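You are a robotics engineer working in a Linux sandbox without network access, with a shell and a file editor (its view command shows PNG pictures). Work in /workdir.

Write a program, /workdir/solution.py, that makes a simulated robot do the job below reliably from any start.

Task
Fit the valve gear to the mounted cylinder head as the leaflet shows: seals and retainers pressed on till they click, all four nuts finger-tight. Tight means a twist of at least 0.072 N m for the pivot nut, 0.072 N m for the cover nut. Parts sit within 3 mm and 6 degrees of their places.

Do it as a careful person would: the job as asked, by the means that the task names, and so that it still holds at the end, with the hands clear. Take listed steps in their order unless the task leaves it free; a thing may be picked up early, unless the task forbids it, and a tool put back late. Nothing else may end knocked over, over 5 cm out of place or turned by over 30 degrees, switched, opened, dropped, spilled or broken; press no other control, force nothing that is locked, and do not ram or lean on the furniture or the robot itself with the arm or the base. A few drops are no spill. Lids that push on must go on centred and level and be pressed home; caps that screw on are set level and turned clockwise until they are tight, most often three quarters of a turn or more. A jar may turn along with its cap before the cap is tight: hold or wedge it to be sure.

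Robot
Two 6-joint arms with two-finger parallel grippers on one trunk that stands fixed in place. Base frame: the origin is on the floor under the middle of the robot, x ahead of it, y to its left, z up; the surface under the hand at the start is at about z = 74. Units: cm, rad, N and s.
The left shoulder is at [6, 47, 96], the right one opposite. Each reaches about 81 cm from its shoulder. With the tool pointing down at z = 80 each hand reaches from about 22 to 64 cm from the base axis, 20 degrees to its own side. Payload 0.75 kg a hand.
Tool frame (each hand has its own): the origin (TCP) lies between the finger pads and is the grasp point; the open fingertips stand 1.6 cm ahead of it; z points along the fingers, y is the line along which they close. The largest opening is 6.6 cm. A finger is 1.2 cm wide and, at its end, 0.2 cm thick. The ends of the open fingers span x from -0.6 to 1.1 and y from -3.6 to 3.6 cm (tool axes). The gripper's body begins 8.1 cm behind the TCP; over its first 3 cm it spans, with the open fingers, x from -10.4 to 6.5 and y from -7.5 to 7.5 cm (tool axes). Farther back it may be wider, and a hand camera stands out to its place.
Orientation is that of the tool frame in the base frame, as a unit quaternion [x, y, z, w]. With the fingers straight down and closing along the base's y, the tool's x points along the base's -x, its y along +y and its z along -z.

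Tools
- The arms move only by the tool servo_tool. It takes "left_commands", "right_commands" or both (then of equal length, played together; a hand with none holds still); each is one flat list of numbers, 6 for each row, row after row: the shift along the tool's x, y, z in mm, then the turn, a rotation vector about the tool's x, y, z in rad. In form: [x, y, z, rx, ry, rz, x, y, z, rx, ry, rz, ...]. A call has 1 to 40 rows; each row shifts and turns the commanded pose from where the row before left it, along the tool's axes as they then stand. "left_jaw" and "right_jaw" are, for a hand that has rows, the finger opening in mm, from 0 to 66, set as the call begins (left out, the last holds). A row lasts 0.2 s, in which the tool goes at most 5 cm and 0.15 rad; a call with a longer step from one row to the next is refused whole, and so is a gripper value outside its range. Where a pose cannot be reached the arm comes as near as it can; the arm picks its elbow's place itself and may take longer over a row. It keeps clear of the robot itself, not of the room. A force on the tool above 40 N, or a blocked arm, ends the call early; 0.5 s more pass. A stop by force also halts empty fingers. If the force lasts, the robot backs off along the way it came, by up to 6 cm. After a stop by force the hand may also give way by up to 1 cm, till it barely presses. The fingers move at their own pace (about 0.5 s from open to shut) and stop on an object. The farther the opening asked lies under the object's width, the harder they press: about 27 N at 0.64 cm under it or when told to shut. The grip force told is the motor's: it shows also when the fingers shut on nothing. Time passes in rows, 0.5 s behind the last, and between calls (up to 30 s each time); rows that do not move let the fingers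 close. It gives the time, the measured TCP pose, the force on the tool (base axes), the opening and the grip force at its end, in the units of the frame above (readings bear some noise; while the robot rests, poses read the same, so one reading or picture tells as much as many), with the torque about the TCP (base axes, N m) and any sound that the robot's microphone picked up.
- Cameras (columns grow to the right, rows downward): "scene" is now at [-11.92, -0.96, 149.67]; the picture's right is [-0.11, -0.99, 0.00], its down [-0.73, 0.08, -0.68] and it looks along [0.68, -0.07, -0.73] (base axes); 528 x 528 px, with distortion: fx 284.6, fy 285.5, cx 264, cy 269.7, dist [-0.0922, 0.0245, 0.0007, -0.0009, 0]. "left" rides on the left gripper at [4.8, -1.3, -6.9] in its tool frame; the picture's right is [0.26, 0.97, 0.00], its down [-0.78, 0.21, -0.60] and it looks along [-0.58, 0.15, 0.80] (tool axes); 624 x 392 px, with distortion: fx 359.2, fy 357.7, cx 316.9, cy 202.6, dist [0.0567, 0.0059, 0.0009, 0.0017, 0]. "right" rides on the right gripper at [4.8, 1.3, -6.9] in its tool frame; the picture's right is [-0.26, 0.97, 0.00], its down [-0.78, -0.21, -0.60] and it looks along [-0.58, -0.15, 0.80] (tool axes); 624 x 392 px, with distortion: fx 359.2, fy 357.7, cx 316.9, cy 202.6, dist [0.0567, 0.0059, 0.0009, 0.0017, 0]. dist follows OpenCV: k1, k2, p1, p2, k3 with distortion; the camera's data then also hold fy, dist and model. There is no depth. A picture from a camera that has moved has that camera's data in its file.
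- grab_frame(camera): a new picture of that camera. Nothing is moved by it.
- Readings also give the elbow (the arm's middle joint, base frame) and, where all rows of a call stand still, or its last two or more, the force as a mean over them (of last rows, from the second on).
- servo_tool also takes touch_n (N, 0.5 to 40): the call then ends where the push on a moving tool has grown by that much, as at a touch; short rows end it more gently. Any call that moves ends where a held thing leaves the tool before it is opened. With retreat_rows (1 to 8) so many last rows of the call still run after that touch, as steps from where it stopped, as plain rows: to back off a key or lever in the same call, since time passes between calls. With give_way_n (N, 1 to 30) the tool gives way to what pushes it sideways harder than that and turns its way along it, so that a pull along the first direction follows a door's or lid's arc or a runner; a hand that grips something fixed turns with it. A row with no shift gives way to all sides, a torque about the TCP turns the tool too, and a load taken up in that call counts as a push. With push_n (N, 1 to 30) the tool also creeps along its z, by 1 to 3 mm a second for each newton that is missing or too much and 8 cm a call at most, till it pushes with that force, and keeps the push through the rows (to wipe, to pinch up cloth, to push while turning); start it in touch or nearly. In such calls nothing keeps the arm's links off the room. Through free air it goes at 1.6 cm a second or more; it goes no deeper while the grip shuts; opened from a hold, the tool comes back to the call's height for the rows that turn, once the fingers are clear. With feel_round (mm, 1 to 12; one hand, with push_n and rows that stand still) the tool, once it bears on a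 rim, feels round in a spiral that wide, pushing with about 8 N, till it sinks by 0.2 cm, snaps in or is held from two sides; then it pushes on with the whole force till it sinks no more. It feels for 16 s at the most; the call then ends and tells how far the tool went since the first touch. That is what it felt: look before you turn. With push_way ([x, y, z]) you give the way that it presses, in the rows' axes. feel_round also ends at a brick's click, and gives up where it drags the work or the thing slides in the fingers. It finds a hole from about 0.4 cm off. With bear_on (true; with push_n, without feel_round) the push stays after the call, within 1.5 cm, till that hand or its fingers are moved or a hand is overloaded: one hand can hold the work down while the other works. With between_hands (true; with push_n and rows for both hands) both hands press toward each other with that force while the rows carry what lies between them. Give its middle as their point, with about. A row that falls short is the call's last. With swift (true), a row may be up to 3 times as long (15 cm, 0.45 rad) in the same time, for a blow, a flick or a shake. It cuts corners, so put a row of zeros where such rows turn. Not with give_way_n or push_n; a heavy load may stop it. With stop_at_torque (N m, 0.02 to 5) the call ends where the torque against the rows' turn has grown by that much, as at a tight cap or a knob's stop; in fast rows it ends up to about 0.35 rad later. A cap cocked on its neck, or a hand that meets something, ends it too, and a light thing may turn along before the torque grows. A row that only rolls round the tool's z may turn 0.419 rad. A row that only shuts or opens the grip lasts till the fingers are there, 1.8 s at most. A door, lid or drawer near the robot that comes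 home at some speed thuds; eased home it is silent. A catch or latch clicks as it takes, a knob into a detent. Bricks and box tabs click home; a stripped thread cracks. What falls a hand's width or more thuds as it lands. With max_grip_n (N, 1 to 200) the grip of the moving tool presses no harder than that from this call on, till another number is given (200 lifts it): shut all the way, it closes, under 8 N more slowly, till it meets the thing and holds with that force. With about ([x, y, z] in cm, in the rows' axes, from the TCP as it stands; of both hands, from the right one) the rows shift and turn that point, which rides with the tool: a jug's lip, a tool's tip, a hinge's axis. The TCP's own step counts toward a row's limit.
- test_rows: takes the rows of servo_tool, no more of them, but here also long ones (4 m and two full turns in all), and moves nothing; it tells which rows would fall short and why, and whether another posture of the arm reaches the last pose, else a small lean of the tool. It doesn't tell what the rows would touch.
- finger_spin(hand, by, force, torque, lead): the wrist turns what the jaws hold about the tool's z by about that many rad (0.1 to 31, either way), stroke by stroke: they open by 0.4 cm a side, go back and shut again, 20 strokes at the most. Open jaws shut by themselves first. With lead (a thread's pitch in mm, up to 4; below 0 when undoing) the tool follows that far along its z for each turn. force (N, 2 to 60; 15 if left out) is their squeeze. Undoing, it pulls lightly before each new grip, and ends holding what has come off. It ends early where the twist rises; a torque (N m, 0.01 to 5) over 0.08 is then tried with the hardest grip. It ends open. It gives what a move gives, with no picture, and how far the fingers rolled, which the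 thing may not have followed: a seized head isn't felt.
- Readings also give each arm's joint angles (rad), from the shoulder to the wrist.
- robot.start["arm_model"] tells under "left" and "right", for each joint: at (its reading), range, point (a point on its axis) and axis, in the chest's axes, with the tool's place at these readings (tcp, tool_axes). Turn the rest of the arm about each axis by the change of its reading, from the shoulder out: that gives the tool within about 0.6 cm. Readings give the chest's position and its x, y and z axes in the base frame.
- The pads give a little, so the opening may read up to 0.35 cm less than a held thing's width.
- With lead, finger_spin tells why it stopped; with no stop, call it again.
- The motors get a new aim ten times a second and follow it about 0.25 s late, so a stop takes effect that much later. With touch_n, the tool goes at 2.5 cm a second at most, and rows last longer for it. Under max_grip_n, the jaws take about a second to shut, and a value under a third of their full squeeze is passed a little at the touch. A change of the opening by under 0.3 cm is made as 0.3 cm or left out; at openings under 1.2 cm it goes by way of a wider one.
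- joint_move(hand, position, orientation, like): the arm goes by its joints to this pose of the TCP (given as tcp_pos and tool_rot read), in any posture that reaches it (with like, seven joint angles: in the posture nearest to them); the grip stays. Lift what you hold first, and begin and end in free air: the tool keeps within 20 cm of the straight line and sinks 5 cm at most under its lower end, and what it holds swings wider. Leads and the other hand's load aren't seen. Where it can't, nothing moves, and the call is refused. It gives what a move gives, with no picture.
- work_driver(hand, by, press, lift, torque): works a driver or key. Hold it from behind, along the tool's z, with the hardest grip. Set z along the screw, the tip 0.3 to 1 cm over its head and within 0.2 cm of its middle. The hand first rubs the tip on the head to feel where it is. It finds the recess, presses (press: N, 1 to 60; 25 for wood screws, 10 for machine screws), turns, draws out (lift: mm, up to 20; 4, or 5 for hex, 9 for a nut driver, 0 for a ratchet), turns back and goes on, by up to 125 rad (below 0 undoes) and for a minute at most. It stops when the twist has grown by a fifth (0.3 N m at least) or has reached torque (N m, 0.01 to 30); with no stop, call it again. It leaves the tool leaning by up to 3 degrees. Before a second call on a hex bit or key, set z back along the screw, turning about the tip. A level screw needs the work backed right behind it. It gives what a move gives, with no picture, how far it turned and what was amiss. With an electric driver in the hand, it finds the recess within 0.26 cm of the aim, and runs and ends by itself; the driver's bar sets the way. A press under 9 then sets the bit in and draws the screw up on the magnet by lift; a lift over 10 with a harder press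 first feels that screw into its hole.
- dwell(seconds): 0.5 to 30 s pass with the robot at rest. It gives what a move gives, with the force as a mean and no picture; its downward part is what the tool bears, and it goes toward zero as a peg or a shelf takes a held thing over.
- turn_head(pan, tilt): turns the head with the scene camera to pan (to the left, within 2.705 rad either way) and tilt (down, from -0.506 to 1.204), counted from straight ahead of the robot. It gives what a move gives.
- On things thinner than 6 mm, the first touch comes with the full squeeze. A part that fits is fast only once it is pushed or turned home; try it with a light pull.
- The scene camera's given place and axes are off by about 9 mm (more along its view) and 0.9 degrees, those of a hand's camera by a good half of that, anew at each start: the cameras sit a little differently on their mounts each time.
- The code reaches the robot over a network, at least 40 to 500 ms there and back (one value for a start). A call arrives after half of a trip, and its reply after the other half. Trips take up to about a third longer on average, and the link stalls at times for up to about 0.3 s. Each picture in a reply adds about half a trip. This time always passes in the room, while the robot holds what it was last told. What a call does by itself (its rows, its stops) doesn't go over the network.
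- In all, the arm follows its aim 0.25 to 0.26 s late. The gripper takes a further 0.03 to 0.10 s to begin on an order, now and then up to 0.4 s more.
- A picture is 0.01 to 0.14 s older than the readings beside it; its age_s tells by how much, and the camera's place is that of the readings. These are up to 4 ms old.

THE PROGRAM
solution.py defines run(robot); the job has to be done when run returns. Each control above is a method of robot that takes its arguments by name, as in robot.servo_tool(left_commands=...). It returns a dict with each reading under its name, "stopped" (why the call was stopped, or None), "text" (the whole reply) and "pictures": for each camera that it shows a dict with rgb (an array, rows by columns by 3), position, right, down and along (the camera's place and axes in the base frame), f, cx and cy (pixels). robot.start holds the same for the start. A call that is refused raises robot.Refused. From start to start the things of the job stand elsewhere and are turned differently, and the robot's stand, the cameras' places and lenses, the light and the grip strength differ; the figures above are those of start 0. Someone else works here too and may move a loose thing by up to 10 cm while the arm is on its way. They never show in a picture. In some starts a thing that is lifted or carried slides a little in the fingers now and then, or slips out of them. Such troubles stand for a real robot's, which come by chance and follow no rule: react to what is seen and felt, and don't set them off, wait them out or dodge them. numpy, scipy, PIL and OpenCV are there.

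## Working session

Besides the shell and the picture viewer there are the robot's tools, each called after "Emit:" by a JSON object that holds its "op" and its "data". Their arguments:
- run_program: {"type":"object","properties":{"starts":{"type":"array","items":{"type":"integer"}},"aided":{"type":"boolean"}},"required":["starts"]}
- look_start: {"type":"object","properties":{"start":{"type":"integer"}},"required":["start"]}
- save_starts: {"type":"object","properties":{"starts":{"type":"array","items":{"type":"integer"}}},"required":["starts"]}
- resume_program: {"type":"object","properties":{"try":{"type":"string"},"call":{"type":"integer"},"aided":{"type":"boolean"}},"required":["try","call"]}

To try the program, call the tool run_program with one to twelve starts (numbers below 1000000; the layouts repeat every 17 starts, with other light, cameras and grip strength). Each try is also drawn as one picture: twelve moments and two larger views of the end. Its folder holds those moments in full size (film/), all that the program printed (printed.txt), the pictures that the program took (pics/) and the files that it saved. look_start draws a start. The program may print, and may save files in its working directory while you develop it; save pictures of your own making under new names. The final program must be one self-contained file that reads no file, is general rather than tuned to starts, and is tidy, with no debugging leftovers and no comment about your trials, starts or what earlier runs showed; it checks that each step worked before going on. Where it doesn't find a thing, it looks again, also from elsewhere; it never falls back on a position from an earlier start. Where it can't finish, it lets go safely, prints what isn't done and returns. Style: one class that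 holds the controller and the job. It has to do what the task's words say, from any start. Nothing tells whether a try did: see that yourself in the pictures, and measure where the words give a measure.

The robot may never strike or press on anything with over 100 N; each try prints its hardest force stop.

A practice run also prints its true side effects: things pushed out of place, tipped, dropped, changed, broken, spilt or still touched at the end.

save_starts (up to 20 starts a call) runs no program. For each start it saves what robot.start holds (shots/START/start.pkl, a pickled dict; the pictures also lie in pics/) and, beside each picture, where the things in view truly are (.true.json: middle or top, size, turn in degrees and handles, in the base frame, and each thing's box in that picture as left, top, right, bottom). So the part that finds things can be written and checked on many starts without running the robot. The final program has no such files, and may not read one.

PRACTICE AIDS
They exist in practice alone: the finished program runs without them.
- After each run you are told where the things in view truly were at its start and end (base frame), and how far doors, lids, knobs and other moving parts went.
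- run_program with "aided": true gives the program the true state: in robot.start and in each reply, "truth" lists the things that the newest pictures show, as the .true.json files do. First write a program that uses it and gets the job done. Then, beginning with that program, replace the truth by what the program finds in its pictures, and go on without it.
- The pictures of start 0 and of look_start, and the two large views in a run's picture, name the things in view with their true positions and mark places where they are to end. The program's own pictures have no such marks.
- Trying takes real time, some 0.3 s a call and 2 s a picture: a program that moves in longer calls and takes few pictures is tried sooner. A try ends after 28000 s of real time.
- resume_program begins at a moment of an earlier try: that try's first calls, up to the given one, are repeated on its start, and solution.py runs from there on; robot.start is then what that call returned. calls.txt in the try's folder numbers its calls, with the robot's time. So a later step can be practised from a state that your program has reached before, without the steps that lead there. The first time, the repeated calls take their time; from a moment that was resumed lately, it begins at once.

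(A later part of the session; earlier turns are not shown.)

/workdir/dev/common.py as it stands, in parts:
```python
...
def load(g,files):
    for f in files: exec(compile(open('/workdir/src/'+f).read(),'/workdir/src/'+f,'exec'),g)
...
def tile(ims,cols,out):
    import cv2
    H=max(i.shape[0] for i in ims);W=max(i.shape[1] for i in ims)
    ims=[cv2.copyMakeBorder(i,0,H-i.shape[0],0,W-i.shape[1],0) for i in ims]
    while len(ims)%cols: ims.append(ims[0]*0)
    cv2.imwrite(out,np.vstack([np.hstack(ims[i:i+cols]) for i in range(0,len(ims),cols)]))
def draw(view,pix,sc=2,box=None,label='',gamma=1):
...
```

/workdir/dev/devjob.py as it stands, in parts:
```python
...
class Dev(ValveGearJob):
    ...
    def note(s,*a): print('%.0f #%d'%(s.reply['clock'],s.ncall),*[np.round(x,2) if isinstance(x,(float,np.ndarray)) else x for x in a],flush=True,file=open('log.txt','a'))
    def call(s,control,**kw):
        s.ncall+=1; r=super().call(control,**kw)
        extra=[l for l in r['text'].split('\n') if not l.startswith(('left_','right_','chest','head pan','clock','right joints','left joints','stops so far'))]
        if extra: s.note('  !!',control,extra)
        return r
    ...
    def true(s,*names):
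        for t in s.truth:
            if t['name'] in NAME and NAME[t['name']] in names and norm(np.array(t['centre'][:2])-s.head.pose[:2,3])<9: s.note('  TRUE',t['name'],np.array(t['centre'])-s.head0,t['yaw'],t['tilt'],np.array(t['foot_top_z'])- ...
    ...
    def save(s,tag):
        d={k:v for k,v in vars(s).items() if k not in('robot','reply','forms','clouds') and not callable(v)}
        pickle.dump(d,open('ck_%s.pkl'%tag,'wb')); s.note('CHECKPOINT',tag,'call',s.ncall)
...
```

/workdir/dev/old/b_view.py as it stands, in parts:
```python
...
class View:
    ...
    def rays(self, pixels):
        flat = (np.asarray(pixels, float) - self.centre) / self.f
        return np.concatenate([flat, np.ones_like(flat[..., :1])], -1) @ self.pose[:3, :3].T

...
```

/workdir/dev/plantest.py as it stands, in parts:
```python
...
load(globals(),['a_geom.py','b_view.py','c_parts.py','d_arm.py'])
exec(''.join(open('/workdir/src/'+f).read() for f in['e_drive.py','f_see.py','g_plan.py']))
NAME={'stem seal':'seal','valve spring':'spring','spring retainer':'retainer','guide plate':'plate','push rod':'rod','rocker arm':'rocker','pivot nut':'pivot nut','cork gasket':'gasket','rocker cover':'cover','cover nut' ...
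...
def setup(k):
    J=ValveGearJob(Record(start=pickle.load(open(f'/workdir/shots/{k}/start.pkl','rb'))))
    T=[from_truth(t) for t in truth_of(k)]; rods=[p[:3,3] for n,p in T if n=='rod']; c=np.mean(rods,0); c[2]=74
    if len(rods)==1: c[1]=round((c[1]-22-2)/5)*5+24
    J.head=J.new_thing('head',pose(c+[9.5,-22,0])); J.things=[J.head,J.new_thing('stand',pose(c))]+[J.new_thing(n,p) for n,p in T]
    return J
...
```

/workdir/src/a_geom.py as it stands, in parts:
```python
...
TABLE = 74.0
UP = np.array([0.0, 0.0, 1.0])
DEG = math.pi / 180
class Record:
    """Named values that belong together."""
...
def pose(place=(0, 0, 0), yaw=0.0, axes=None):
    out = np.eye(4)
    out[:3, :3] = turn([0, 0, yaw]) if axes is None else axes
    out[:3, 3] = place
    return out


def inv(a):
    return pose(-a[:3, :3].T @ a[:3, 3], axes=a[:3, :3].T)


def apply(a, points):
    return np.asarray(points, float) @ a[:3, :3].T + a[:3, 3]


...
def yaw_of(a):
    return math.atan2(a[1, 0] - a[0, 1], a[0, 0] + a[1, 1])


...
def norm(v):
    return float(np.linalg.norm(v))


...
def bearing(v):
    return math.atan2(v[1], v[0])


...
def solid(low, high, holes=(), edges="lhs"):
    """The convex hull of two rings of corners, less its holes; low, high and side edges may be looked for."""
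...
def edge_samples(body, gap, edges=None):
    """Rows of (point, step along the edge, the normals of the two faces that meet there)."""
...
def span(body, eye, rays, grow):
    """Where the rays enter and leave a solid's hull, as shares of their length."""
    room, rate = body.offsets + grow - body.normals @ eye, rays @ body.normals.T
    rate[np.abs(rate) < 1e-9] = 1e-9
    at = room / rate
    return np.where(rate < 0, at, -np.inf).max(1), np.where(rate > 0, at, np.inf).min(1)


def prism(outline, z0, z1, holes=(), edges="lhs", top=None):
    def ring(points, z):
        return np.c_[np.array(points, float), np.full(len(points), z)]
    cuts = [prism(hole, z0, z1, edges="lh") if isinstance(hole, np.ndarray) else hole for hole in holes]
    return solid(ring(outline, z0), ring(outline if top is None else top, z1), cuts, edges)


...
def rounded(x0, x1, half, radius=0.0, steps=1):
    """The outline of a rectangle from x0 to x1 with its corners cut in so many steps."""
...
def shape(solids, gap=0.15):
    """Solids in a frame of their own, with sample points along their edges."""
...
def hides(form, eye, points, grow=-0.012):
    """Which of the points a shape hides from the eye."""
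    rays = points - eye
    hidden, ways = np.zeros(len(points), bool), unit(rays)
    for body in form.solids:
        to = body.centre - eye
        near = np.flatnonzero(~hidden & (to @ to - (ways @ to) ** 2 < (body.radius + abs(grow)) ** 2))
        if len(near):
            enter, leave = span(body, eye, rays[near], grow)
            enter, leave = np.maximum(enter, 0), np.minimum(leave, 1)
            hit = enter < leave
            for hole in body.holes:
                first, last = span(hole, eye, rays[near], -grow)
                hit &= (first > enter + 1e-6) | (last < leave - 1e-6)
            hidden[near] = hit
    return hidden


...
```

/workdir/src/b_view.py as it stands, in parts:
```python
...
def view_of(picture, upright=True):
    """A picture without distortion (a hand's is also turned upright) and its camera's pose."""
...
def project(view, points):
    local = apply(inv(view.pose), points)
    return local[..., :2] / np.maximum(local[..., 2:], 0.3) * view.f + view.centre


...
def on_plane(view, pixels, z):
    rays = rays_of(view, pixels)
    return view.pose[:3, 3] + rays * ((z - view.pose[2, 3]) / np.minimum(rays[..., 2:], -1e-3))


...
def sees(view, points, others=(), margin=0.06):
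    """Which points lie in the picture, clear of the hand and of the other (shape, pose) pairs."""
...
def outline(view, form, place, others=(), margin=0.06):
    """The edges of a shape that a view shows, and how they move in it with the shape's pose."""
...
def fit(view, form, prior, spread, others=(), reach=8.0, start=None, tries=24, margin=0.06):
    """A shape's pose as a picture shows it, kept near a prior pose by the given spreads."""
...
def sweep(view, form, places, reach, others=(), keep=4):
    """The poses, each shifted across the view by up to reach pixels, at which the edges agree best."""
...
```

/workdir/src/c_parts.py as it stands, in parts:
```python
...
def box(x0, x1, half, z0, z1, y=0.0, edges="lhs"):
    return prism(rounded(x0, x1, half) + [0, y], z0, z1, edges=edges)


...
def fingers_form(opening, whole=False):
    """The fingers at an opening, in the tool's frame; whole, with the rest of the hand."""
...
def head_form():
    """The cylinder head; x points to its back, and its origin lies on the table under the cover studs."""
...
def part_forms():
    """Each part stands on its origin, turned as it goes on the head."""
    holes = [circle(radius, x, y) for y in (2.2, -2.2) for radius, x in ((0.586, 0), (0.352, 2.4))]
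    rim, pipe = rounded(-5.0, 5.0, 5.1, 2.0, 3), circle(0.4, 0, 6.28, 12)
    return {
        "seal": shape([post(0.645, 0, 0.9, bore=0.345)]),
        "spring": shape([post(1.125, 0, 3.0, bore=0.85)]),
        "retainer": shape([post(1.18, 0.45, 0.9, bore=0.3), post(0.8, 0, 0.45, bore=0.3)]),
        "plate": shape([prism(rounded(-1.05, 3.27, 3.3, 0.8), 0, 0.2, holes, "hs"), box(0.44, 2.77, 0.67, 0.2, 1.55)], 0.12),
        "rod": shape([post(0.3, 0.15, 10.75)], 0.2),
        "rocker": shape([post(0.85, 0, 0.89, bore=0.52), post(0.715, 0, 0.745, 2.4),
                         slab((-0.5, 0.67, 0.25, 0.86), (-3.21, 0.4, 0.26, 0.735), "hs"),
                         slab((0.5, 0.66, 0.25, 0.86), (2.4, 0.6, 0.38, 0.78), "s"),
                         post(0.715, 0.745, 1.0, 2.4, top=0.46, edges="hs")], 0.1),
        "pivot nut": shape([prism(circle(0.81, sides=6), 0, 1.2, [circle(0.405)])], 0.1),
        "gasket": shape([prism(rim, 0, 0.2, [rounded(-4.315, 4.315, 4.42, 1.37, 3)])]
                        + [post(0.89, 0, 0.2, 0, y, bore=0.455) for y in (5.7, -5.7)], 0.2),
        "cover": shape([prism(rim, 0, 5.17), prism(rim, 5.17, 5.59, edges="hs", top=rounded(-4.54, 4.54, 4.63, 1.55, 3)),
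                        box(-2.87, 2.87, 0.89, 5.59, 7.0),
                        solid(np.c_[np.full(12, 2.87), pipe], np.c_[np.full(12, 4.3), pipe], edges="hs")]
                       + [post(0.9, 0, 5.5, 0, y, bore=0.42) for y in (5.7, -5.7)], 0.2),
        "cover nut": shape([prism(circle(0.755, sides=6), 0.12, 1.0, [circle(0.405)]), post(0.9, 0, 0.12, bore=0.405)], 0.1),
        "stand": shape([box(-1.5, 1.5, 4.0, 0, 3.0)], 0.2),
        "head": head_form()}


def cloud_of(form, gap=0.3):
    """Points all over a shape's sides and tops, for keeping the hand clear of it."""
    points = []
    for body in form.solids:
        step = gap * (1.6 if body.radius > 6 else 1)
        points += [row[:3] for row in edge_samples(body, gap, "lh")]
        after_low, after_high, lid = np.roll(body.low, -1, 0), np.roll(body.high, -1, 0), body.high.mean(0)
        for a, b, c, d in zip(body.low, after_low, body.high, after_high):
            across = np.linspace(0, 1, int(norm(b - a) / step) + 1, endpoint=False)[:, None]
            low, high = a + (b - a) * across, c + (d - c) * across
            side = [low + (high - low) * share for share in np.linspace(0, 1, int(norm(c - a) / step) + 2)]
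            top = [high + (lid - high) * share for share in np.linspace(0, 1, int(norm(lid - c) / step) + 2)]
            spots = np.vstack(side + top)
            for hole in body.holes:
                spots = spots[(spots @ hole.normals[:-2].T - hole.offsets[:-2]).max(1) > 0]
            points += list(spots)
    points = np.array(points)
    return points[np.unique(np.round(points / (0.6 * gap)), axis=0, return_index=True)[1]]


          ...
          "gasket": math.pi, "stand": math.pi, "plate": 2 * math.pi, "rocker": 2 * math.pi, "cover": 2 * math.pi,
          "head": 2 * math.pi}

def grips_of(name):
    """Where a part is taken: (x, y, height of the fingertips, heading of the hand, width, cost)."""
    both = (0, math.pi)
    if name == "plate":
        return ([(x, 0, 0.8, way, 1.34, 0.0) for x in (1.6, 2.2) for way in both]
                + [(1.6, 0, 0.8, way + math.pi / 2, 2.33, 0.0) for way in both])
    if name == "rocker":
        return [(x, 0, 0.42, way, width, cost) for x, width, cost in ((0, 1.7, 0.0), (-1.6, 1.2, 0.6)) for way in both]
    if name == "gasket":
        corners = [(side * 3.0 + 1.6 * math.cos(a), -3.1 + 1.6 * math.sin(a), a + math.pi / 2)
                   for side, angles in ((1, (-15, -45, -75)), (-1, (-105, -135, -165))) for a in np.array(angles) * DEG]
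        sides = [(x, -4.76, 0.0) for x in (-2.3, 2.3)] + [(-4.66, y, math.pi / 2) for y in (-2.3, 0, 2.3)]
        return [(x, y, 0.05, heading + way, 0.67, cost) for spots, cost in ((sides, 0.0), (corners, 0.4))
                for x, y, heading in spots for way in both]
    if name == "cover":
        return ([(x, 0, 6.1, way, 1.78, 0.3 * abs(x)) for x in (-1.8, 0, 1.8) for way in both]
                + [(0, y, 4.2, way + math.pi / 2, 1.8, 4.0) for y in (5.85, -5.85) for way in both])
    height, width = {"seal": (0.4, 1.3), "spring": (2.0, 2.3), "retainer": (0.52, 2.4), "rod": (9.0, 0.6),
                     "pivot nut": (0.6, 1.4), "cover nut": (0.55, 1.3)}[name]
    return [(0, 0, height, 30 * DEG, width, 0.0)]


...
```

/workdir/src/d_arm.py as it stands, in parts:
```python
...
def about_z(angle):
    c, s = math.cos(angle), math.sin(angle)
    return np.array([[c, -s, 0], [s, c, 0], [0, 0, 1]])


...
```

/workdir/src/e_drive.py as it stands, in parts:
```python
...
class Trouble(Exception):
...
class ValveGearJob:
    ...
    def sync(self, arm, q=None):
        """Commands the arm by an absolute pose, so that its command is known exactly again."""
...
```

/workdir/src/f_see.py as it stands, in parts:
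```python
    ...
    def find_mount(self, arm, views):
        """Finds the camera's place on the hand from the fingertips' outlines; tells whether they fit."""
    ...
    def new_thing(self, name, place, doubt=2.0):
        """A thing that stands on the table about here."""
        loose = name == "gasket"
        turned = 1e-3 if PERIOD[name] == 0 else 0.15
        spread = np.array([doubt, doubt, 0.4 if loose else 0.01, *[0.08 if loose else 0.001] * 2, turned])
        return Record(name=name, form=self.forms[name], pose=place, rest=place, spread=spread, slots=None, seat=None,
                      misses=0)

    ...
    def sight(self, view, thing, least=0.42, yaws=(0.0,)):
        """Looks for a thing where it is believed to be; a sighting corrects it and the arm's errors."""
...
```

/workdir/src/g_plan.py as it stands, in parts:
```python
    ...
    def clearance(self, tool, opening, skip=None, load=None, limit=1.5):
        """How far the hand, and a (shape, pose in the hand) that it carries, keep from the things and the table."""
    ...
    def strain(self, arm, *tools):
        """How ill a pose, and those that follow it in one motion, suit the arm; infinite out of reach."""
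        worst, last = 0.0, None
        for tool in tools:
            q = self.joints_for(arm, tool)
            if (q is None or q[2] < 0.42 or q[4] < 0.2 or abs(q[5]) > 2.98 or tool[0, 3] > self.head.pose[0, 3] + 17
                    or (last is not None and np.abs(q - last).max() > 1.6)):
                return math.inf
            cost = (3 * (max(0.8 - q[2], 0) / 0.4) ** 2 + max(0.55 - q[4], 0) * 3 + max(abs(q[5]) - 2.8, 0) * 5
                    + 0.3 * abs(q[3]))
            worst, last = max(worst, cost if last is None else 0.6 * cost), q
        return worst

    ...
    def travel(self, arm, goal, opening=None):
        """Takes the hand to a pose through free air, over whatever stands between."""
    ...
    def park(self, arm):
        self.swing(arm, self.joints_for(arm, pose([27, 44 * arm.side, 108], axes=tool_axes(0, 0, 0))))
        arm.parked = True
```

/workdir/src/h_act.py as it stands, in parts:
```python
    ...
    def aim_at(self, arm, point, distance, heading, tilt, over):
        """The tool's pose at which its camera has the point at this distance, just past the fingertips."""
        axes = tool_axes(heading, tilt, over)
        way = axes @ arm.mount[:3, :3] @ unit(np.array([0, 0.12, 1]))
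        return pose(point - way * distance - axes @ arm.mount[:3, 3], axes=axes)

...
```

View /tmp/m.png

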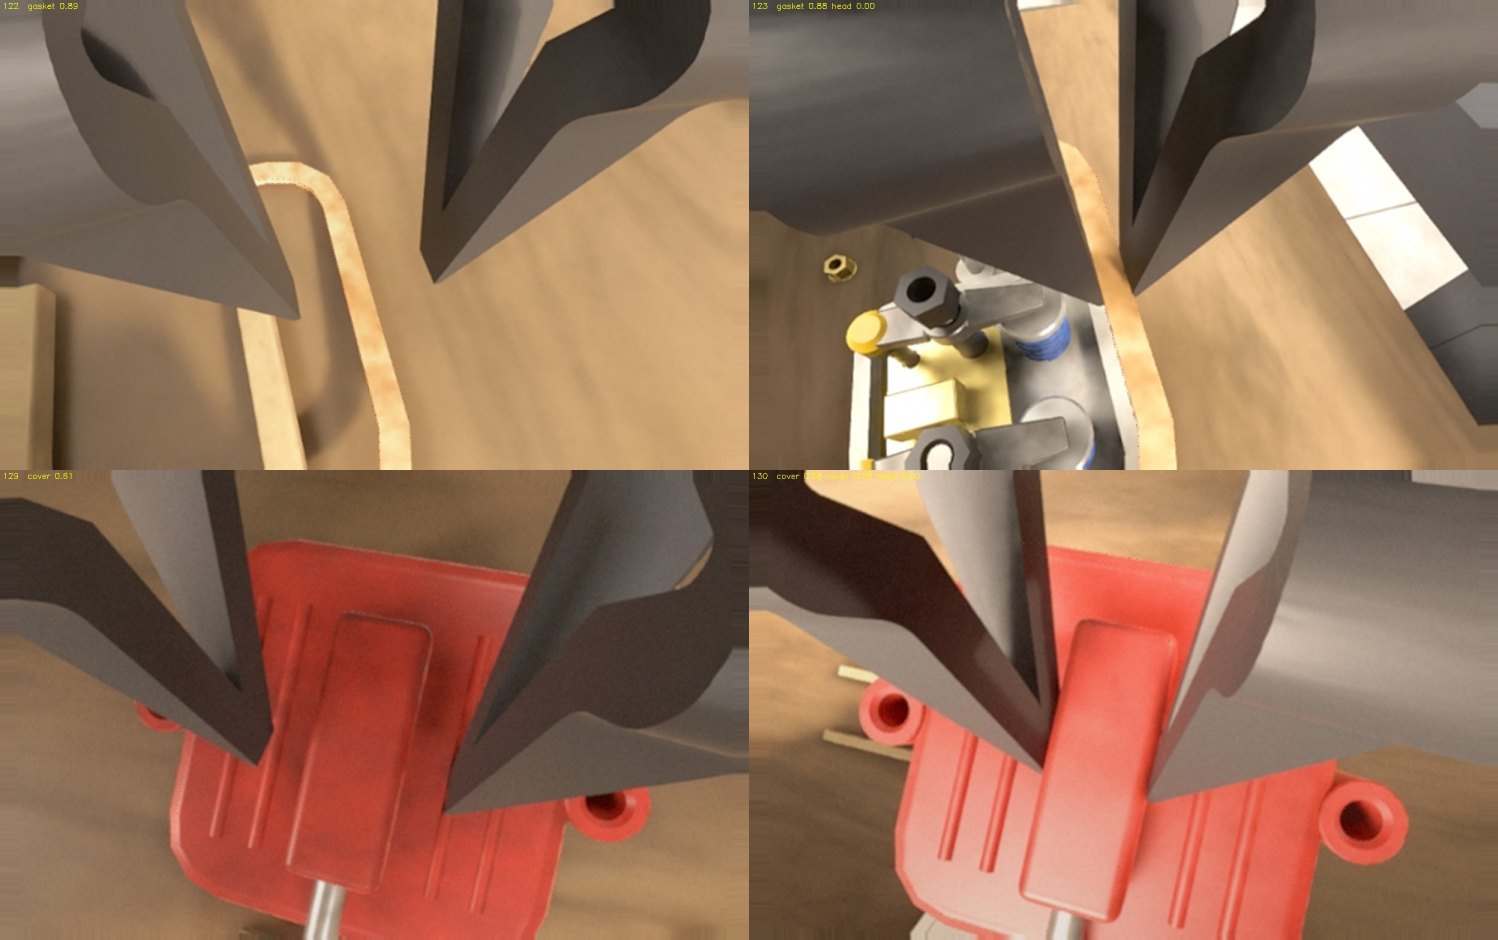

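```bash
cd /workdir; python - <<'E'
import sys; sys.path.insert(0,'/workdir/dev')
sys.argv=['x']
exec(open('dev/plantest.py').read().split("if __name__")[0])
import collections
R=collections.defaultdict(list)
for k in range(17):
    J=setup(k)
    for t in J.things[2:]: R[t.name].append(np.r_[t.pose[:2,3]-J.head.pose[:2,3],t.pose[:2,3]])
for n,v in R.items(): v=np.array(v); print(n,len(v),v.min(0),v.max(0))
O=collections.defaultdict(list)
for k in range(17):
    J=setup(k)
    for f in glob.glob(f'/workdir/shots/{k}/pics/*.true.json'):
        d=json.load(open(f)); d=d if isinstance(d,list) else d.get('things',d)
        for t in d:
            if t['name'] not in NAME: O[t['name']].append(np.r_[np.array(t['centre'][:2])-J.head.pose[:2,3],t['foot_top_z'][1],t['size']])
for n,v in O.items(): v=np.array(v); print(n,len(v),v.min(0)[:3],v.max(0)[:3],v[0,3:])
import cv2
ims=[cv2.imread(glob.glob(f'shots/{k}/pics/*scene.png')[0])[130:400,40:490] for k in (1,2,3,5,7,14)]
ims+=[cv2.resize(cv2.imread('runs/014_start%d/v00%d.jpg'%a),(450,283),interpolation=cv2.INTER_AREA) for a in((5,1),(10,2),(3,5))]
tile(ims,3,'/tmp/m.png')
E
```

```text
spring 34 [-20.6 -24.1  29.4 -17.7] [ 6.6 32.3 58.4 42.9]
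rod 34 [-9.5 20.  35.5  2. ] [-9.5 24.  45.5 46. ]
rocker 34 [-21.4 -34.8  25.1 -42.1] [12.6 13.9 62.6 32.9]
plate 17 [-18.46 -35.2   32.69 -41.69] [-4.47 -7.59 50.13 -0.59]
gasket 17 [  2.5 -24.   47.6 -41.3] [  9.2 -15.9  58.6   4.4]
cover 17 [ 0.2 13.8 45.6  6.9] [ 9.4 33.  64.4 55. ]
seal 29 [-18.  -30.4  33.  -23.6] [12.2 29.8 62.9 51.2]
retainer 33 [-23.4 -35.8  24.7 -40.9] [12.8 34.7 62.8 31.7]
pivot nut 30 [-20.9 -28.7  25.5 -30.9] [12.6 31.9 67.6 50.8]
cover nut 24 [-17.6 -34.9  32.4 -41.1] [10.9 30.2 60.  49.5]
bronze bush 9 [-11.5  43.   75.2] [-11.5  43.   75.2] [2.3 2.3 1.2]
```

View /tmp/m.png

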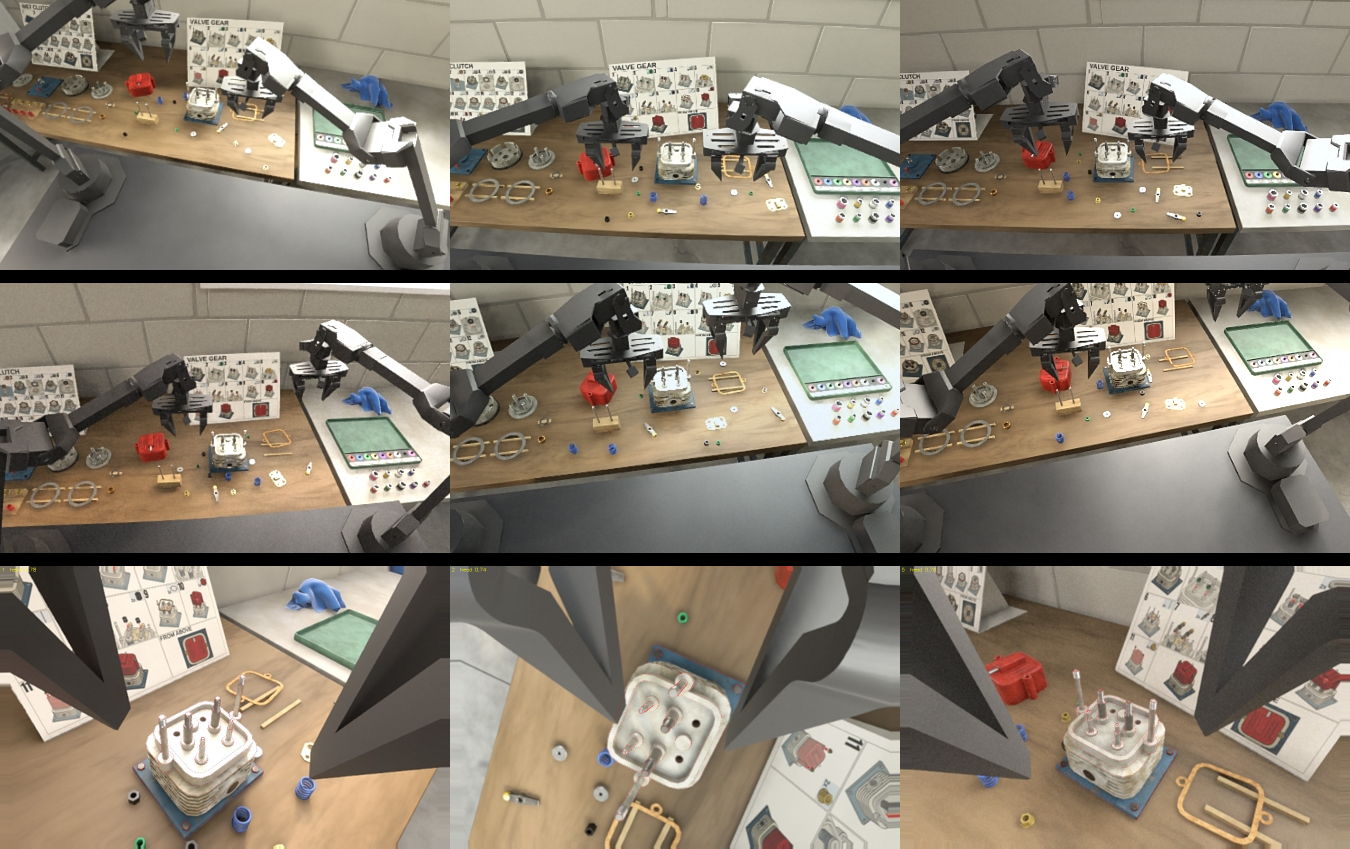

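```bash
cd /workdir; cat > dev/fh.py <<'E'
import sys,time; sys.path.insert(0,'/workdir/dev')
exec(open('/workdir/dev/plantest.py').read().split("if __name__")[0])
form=head_form()
for k in map(int,sys.argv[1:]):
    J=setup(k); view=view_of(J.robot.start['pictures']['scene'],False); t0=time.time()
    places=[pose([x,y,TABLE],yaw*DEG) for x in(42,56) for y in range(-30,31,15) for yaw in (-20,0,20)]
    starts=sweep(view,form,places,30,keep=12)
    out=[]
    for s in starts:
        mid=on_plane(view,project(view,apply(s,form.centre)),TABLE+form.centre[2]); p=pose(mid-form.centre,yaw_of(s))
        f=fit(view,form,p,[1.5,1.5,1,.02,.02,.2],reach=4); out.append((f.score,f.length,norm(f.pose[:2,3]-J.head.pose[:2,3]),np.degrees(yaw_of(f.pose))))
    out.sort(reverse=True)
    print(k,'%.1fs'%(time.time()-t0),np.array(out[0]),'| best false',np.array(next((o for o in out if o[2]>4),[])))
E
python dev/fh.py 0 1 2 3 4 5 6 7 8 9 10 11 12 13 14 15 16; python - <<'E'
import pickle,glob
for k in (0,1,14):
    s=pickle.load(open(f'/workdir/shots/{k}/start.pkl','rb')); print(s['head pan, tilt'], s['pictures']['scene']['position'],s['chest position'])
import numpy as np
for r in sorted(glob.glob('/workdir/runs/014_start*')):
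    for f in sorted(glob.glob(r+'/v0*.pkl'))[:9]:
        L=[t for t in pickle.load(open(f,'rb'))['truth'] if 'leaflet' in t['name']]
        if L: print(r,L); break
E
```

```text
0 1.3s [  0.76 197.1    0.26  -0.42] | best false [  0.52 160.12  26.35  -2.84]
1 1.3s [  0.73 151.25   1.04   0.35] | best false []
2 1.3s [  0.73 177.18   1.75   1.08] | best false [  0.52 190.26   9.98   7.44]
3 1.3s [  0.72 170.98   2.14  -0.13] | best false []
4 1.4s [  0.71 181.09   0.09  -0.97] | best false []
5 1.4s [  0.71 166.68   1.63   0.24] | best false [  0.51 125.87  31.78  -2.9 ]
6 1.5s [  0.71 149.74   0.66   0.57] | best false []
7 1.5s [  0.69 191.06   1.3    1.44] | best false []
8 1.4s [  0.73 171.96   1.11   0.39] | best false [  0.51 178.62   8.22   1.2 ]
9 1.5s [  0.73 194.69   1.66   0.53] | best false [  0.48 211.05   7.09  -6.48]
10 1.5s [  0.72 156.2    1.66   0.75] | best false [  0.5  161.16   7.52  -7.17]
11 1.5s [  0.75 170.21   1.96   1.26] | best false [  0.52 148.49  28.93   2.79]
12 1.6s [  0.75 177.21   1.09  -0.36] | best false [  0.52 156.34  20.61   5.32]
13 1.4s [  0.77 190.64   1.    -0.01] | best false [  0.51 172.19  18.92  -1.46]
14 1.4s [  0.73 176.52   0.97  -0.44] | best false [  0.56 186.89   6.96 -21.76]
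15 1.5s [  0.77 175.68   1.41  -1.23] | best false []
16 1.5s [  0.67 192.95   1.92  -0.59] | best false [  0.53 192.62   4.16  -0.57]
[-0.108, 0.822] [-11.92  -0.96 149.67] [0.01, -0.03, 96.0]
[0.19, 0.977] [-13.02   1.48 148.38] [-0.01, 0.0, 95.99]
[-0.236, 1.004] [-13.28  -1.78 148.18] [0.01, -0.0, 96.01]
/workdir/runs/014_start0 [{'name': 'valve gear leaflet', 'centre': [71.3, 3.8, 87.3], 'size': [42.0, 19.3, 26.5], 'yaw': -93.0, 'tilt': 0, 'foot_top_z': [74.0, 100.5]}]
/workdir/runs/014_start1 [{'name': 'valve gear leaflet', 'centre': [77.0, 14.1, 87.3], 'size': [42.0, 19.3, 26.5], 'yaw': -83.0, 'tilt': 0, 'foot_top_z': [74.0, 100.5]}]
/workdir/runs/014_start10 [{'name': 'valve gear leaflet', 'centre': [79.6, -19.8, 87.3], 'size': [42.0, 19.3, 26.5], 'yaw': -84.0, 'tilt': 0, 'foot_top_z': [74.0, 100.5]}]
/workdir/runs/014_start3 [{'name': 'valve gear leaflet', 'centre': [81.5, -0.4, 87.3], 'size': [42.0, 19.3, 26.5], 'yaw': -103.0, 'tilt': 0, 'foot_top_z': [74.0, 100.5]}]
/workdir/runs/014_start8 [{'name': 'valve gear leaflet', 'centre': [79.1, 5.2, 87.3], 'size': [42.0, 19.3, 26.5], 'yaw': -82.0, 'tilt': 0, 'foot_top_z': [74.0, 100.5]}]
```

```bash
cd /workdir; cat > dev/fl.py <<'E'
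import sys,time; sys.path.insert(0,'/workdir/dev')
exec(open('/workdir/dev/plantest.py').read().split("if __name__")[0])
form=shape([solid([(-9.65,y,0) for y in(-21,21)]+[(-9.4,y,0) for y in(21,-21)],[(0,y,26.5) for y in(-21,21)]+[(0.25,y,26.5) for y in(21,-21)])],1.0)
TR={0:(71.3,3.8,-3),1:(77,14.1,7),10:(79.6,-19.8,6),3:(81.5,-.4,-13),8:(79.1,5.2,8)}
ims=[]
for k in range(17):
    J=setup(k); view=view_of(J.robot.start['pictures']['scene'],False); t0=time.time()
    f=fit(view,head_form(),J.head.pose,[1.5,1.5,1,.02,.02,.02],reach=8); view.pose=J.head.pose@inv(f.pose)@view.pose
    places=[J.head.pose@pose([x,y,0],yaw*DEG) for x in(24,30) for y in (-10,0,10) for yaw in range(-18,19,4)]
    out=[]
    for s in sweep(view,form,places,24,keep=12):
        mid=on_plane(view,project(view,s[:3,3]),TABLE); p=pose(mid,yaw_of(s))
        f=fit(view,form,p,[2,2,.3,.01,.01,.1],reach=6); out.append((f.score,f))
    f=max(out,key=lambda o:o[0])[1]
    print(k,'%.1fs'%(time.time()-t0),round(f.score,2),f.pose[:2,3],round(np.degrees(yaw_of(f.pose))),f.pose[:2,3]-J.head.pose[:2,3],TR.get(k,''))
    c=project(view,f.pose[:3,3]); ims.append(draw(view,[outline(view,form,f.pose).pixels],2,(c[0]-85,c[1]-70,c[0]+85,c[1]+40),str(k)))
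tile(ims[:8],4,'/tmp/m.png')
E
python dev/fl.py
```

```text
0 0.5s 0.61 [72.06  2.89] -3 [27.06  5.89] (71.3, 3.8, -3)
1 0.5s 0.74 [80.47 14.43] 6 [30.47 -7.57] (77, 14.1, 7)
2 0.4s 0.7 [87.28  7.95] 10 [32.28  5.95] 
3 0.5s 0.69 [85.25 -3.18] -13 [ 30.25 -10.18] (81.5, -0.4, -13)
4 0.4s 0.64 [82.02 -1.46] -4 [32.02 -8.46] 
5 0.5s 0.69 [ 76.19 -12.97] 2 [31.19 -4.97] 
6 0.5s 0.77 [84.74 28.39] 5 [34.74  6.39] 
7 0.5s 0.63 [ 77.87 -16.78] -4 [27.87 -8.78] 
8 0.4s 0.71 [83.32  5.28] 7 [33.32  3.28] (79.1, 5.2, 8)
9 0.5s 0.73 [88.1  -3.99] -3 [33.1  -0.99] 
10 0.4s 0.77 [ 85.6  -19.65] 4 [ 30.6  -11.65] (79.6, -19.8, 6)
11 0.4s 0.6 [75.02 -3.41] 5 [30.02 -5.41] 
12 0.4s 0.64 [79.71  5.8 ] -4 [34.71  3.8 ] 
13 0.5s 0.66 [78.7  11.34] 0 [28.7   4.34] 
14 0.5s 0.66 [ 82.7  -23.66] -1 [32.7  -5.66] 
15 0.5s 0.77 [87.06 15.51] -3 [37.06 -6.49] 
16 0.5s 0.75 [ 81.85 -13.37] 1 [ 26.85 -10.37] 
```

View /tmp/m.png

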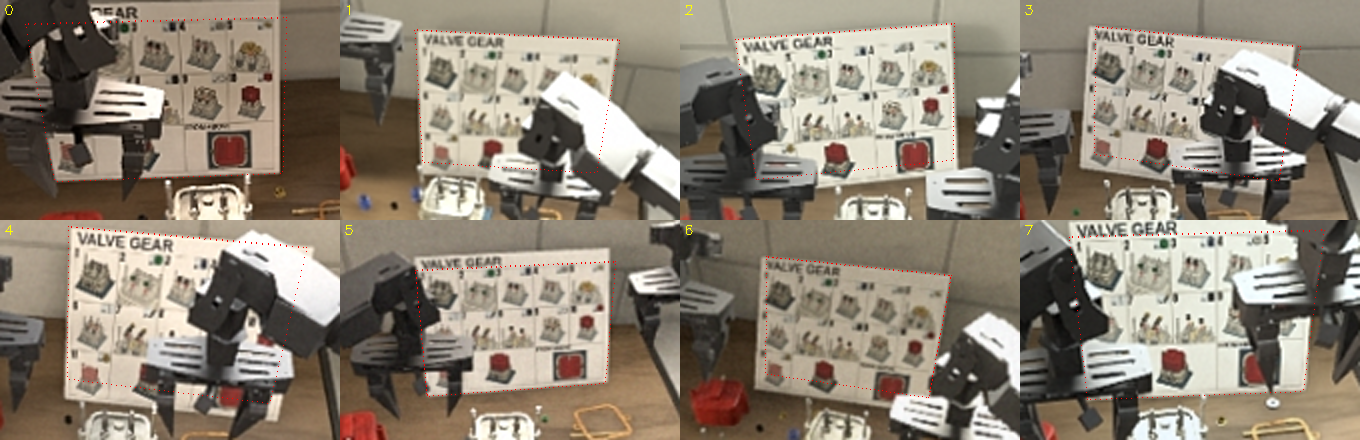

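```bash
cd /workdir; python - <<'E'
import sys,time; sys.path.insert(0,'/workdir/dev')
exec(open('/workdir/dev/plantest.py').read().split("if __name__")[0])
TR={0:(71.3,3.8,-3),1:(77,14.1,7),10:(79.6,-19.8,6),3:(81.5,-.4,-13),8:(79.1,5.2,8)}
V={}
for k in TR:
    J=setup(k); view=view_of(J.robot.start['pictures']['scene'],False)
    f=fit(view,head_form(),J.head.pose,[1.5,1.5,1,.02,.02,.02],reach=8); view.pose=J.head.pose@inv(f.pose)@view.pose; V[k]=view
for top in (0,3,5,7,9):
    form=shape([solid([(-9.65,y,0) for y in(-21,21)]+[(-9.4,y,0) for y in(21,-21)],[(top,y,26.5) for y in(-21,21)]+[(top+.25,y,26.5) for y in(21,-21)])],1.0)
    o=[]
    for k,(x,y,a) in TR.items():
        p=pose([x,y,74],a*DEG); f=fit(V[k],form,p,[2,2,.3,.01,.01,.03],reach=10,tries=80); o.append((f.score,*(f.pose-p)[:2,3]))
    print(top,np.ravel(o))
E
```

```text
0 [ 0.61  0.76 -0.87  0.74  3.3   0.35  0.72  0.92  0.15  0.67  3.82 -0.27  0.68  3.09  0.06]
3 [ 0.69  1.93 -0.46  0.76 -0.53 -0.7   0.69  2.12  0.06  0.7   1.57 -0.05  0.77 -0.08  0.06]
5 [ 0.76  0.16 -0.12  0.8  -0.36 -0.25  0.85  0.63 -0.01  0.83 -1.23 -0.28  0.88  0.68 -0.18]
7 [ 0.66 -1.88  0.03  0.78 -1.79 -0.42  0.75 -1.01 -0.12  0.78  0.46  0.53  0.77 -1.85 -0.35]
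9 [ 0.65 -3.33  0.18  0.79 -4.5  -1.17  0.75 -2.89 -0.21  0.7  -3.38  0.21  0.71 -3.29 -0.62]
```

```bash
cd /workdir; python - <<'E'
p='src/c_parts.py'; s=open(p).read()
s=s.replace('''        "stand": shape([box(-1.5, 1.5, 4.0, 0, 3.0)], 0.2),
''','''        "stand": shape([box(-1.5, 1.5, 4.0, 0, 3.0)], 0.2),
        "leaflet": shape([prism(rounded(-9.65, -9.4, 21), 0, 26.5, top=rounded(5.0, 5.25, 21))], 1.0),
''')
s=s.replace('''          "head": 2 * math.pi}''','''          "head": 2 * math.pi, "leaflet": 2 * math.pi}''')
s=s.replace('''        step = gap * (1.6 if body.radius > 6 else 1)
        points += [row[:3] for row in edge_samples(body, gap, "lh")]''','''        step = gap * (5 if body.radius > 20 else 1.6 if body.radius > 6 else 1)
        points += [row[:3] for row in edge_samples(body, gap, "lh")]''')
s=s.replace("way, 1.78, 0.3","way, 2.2, 0.3")
open(p,'w').write(s)
p='src/a_geom.py'; s=open(p).read()
s=s.replace('''    room, rate = body.offsets + grow - body.normals @ eye''','''    room, rate = body.offsets + grow - body.normals @ eye''')
s=s.replace('''span(hole, eye, rays[near], -grow)''','''span(hole, eye, rays[near], np.r_[np.full(len(hole.low), -grow), [abs(grow)] * 2])''')
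open(p,'w').write(s)
E
cat > src/i_find.py <<'E'

    # ------------------------------------------------------------------------- finding

    def spot_in_scene(self, view, name, places, spread, reach):
        """The best fit of a big thing in the scene camera's picture, from these first guesses."""
        form, fits = self.forms[name], []
        for start in sweep(view, form, places, reach, keep=12):
            foot = on_plane(view, project(view, apply(start, form.centre)), TABLE + form.centre[2])
            guess = pose(foot - about_z(yaw_of(start)) @ form.centre, yaw_of(start))
            fits.append(fit(view, form, guess, spread, reach=5))
        return max(fits, key=lambda f: f.score * min(f.length, 100))

    def find_head(self):
        """Finds the cylinder head, and the leaflet behind it, with the scene camera."""
        for pan, tilt, yaws in ((None, None, 20), (0, 0.85, 60), (0.35, 0.9, 180), (-0.35, 0.9, 180)):
            if pan is not None:
                self.call("turn_head", pan=pan, tilt=tilt)
            view = view_of(self.robot.grab_frame(camera="scene")["pictures"]["scene"], upright=False)
            places = [pose([x, y, TABLE], yaw * DEG) for x in (36, 48, 60) for y in range(-36, 37, 12)
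                      for yaw in range(-yaws, yaws + 1, 20)]
            found = self.spot_in_scene(view, "head", places, [1.5, 1.5, 1.0, 0.02, 0.02, 0.2], 26)
            if found.score > 0.6:
                break
        else:
            raise Trouble("the cylinder head is not in sight")
        place = pose([*found.pose[:2, 3], TABLE], yaw_of(found.pose))
        view.pose = place @ inv(found.pose) @ view.pose
        places = [place @ pose([x, y, 0], yaw * DEG) for x in (22, 30) for y in (-12, 0, 12) for yaw in range(-20, 21, 4)]
        board = self.spot_in_scene(view, "leaflet", places, [2.0, 2.0, 0.3, 0.01, 0.01, 0.1], 24)
        self.head = self.new_thing("head", place)
        self.things = [self.head] + [self.new_thing("leaflet", board.pose)] * (board.score > 0.55)
        self.note("head", place[:2, 3], found.score, "leaflet", board.pose[:2, 3], board.score)

    def learn_arm(self, arm):
        """Looks at the head from several sides, to find the camera's mount and what the arm's readings miss."""
        middle, views = apply(self.head.pose, 9 * UP), []
        radial = bearing(middle - arm.links.shoulder)
        for distance, swerve, tilt, over, opening in ((34, 0, 10, 0, 6.6), (26, -0.5, 38, 1, 4.5), (22, 0.6, 35, 1, 6.6),
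                                                      (24, 0.5, 15, 0, 6.6), (24, -0.4, 20, 0, 3.5), (28, 0.9, 30, 1, 5.5),
                                                      (28, 0.2, 25, 0, 2.5)):
            goals = [self.aim_at(arm, middle, distance + more * (1 - over) / 2, radial + swerve * arm.side,
                                 (tilt + more) * DEG, over) for more in range(0, 40, 4)]
            goal = next((goal for goal in goals if self.strain(arm, goal) < 3), None)
            if goal is not None:
                self.travel(arm, goal, opening)
                views.append(self.look(arm))
            if len(views) >= 4 and self.find_mount(arm, views):
                break
        else:
            raise Trouble(f"the {arm.name} camera does not show the fingers")
        for least in (0.6, 0.5):
            views = [view for view in views if not self.sight(view, self.head, least)]
        if not any(s.arm is arm for s in self.sightings):
            raise Trouble(f"the {arm.name} camera does not show the head")

    def coverage(self, view):
        """How well a view shows each spot of the table."""
        spots = self.table.reshape(-1, 3)
        tall = [(thing.form, thing.pose) for thing in self.things if thing.name in ("head", "cover", "stand", "leaflet")]
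        clear = cv2.erode(sees(view, spots, margin=0.1).reshape(self.table.shape[:2]).astype(np.uint8), np.ones((3, 3)))
        seen = clear.ravel() > 0
        seen[seen] = sees(Record(**{**vars(view), "held": []}), spots[seen], tall)
        return seen * np.clip((42 - np.linalg.norm(spots - view.pose[:3, 3], axis=1)) / 12, 0, 1)

    def list_lookouts(self):
        """Lays a grid over the table and lists the poses from which the hands can overlook it."""
        self.table = apply(self.head.pose, [[(x, y, 0.5) for y in range(-40, 41, 2)] for x in range(-26, 19, 2)])
        self.lookouts = []
        for arm in self.arms:
            view = self.look(arm)
            for point, swerve, (tilt, over) in itertools.product(self.table[2::4, 2::4].reshape(-1, 3), (-0.8, 0, 0.8),
                                                                 ((35, 1), (50, 1), (0, 0))):
                tool = self.aim_at(arm, point, 29, bearing(point - arm.links.shoulder) + swerve, tilt * DEG, over)
                if self.strain(arm, tool) < 2 and tool[0, 3] > 20 and self.clearance(tool, 6.6, limit=3.0) >= 3.0:
                    view.pose = tool @ arm.mount
                    self.lookouts.append(Record(arm=arm, tool=tool, shows=self.coverage(view), used=0))

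    def explore(self, interest, found, looks):
        """Looks where there is most left to see, till found() holds; tells whether it does."""
        for _ in range(looks):
            if found():
                break
            lookout = max(self.lookouts, key=lambda out: out.shows @ interest * 0.4 ** out.used * (1 - 0.35 * out.arm.parked))
            lookout.used += 1
            self.travel(lookout.arm, lookout.tool, 6.6)
            view = self.look(lookout.arm)
            self.scan(view)
            interest = interest * (1 - 0.85 * self.coverage(view))
            self.note("explored", lookout.arm.name, interest.sum())
        return found()

    def scan(self, view):
        self.sight(view, self.head, 0.55)

    def get_ready(self):
        for arm in self.arms:
            self.sync(arm, arm.q)
        for arm in self.arms:
            self.park(arm)
        self.find_head()
        for arm in self.arms:
            self.learn_arm(arm)
        self.list_lookouts()
E
sed -i 's/ or tool\[0, 3\] > self.head.pose\[0, 3\] + 17$//' src/g_plan.py; grep -n "abs(q\[5\]) > 2.98" -A1 src/g_plan.py
cat > dev/exp6.py <<'E'
exec(open('/workdir/dev/devjob.py').read())
def run(robot):
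    J=Dev(robot); J.head0=np.zeros(3); J.get_ready(); J.note('lookouts',len(J.lookouts))
    J.explore(np.ones(J.table[...,0].size),lambda:False,14); J.save('end')
E
cp dev/exp6.py solution.py
python - <<'E'
import sys,time; sys.path.insert(0,'/workdir/dev')
exec(open('/workdir/dev/plantest.py').read().split("if __name__")[0].replace("'g_plan.py'","'g_plan.py','h_act.py','i_find.py'"))
J=setup(2); J.things=[J.head]
def look(arm):
    view=view_of(J.robot.start['pictures'][arm.name]); view.held=[(fingers_form(6.6),inv(arm.mount))]; return view
J.look=look; t0=time.time(); J.list_lookouts(); print(len(J.lookouts),time.time()-t0)
I=np.ones(J.table[...,0].size); print((np.max([o.shows for o in J.lookouts],0)>.3).mean())
for k in range(16):
    o=max(J.lookouts,key=lambda o:o.shows@I); I=I*(1-.85*o.shows); print(o.arm.name,o.tool[:3,3],round(I.sum()),(I>.6).sum())
E
```

```text
25:            if (q is None or q[2] < 0.42 or q[4] < 0.2 or abs(q[5]) > 2.98
26-                    or (last is not None and np.abs(q - last).max() > 1.6)):
408 0.4730644226074219
0.9480381760339343
right [ 50.71 -21.32  94.64] 825 793
left [66.21 25.64 94.74] 709 646
left [40.01 25.71 94.74] 601 515
right [ 65.53 -18.37  93.19] 520 420
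right [43.85  3.59 94.64] 452 342
left [53.17 38.25 94.74] 388 276
right [ 42.53 -29.4   94.64] 327 205
right [ 61.28 -34.26  94.64] 273 149
left [53.57 15.72 94.74] 236 120
right [ 32.64 -21.71  94.64] 204 95
left [40.79 38.46 93.29] 180 84
right [ 53.69 -11.73  94.64] 158 72
left [65.28 22.46 93.29] 139 62
right [37.75 -0.91 93.19] 121 53
right [ 69.27 -34.17  94.64] 108 49
right [ 37.35 -34.77  94.64] 100 49
```

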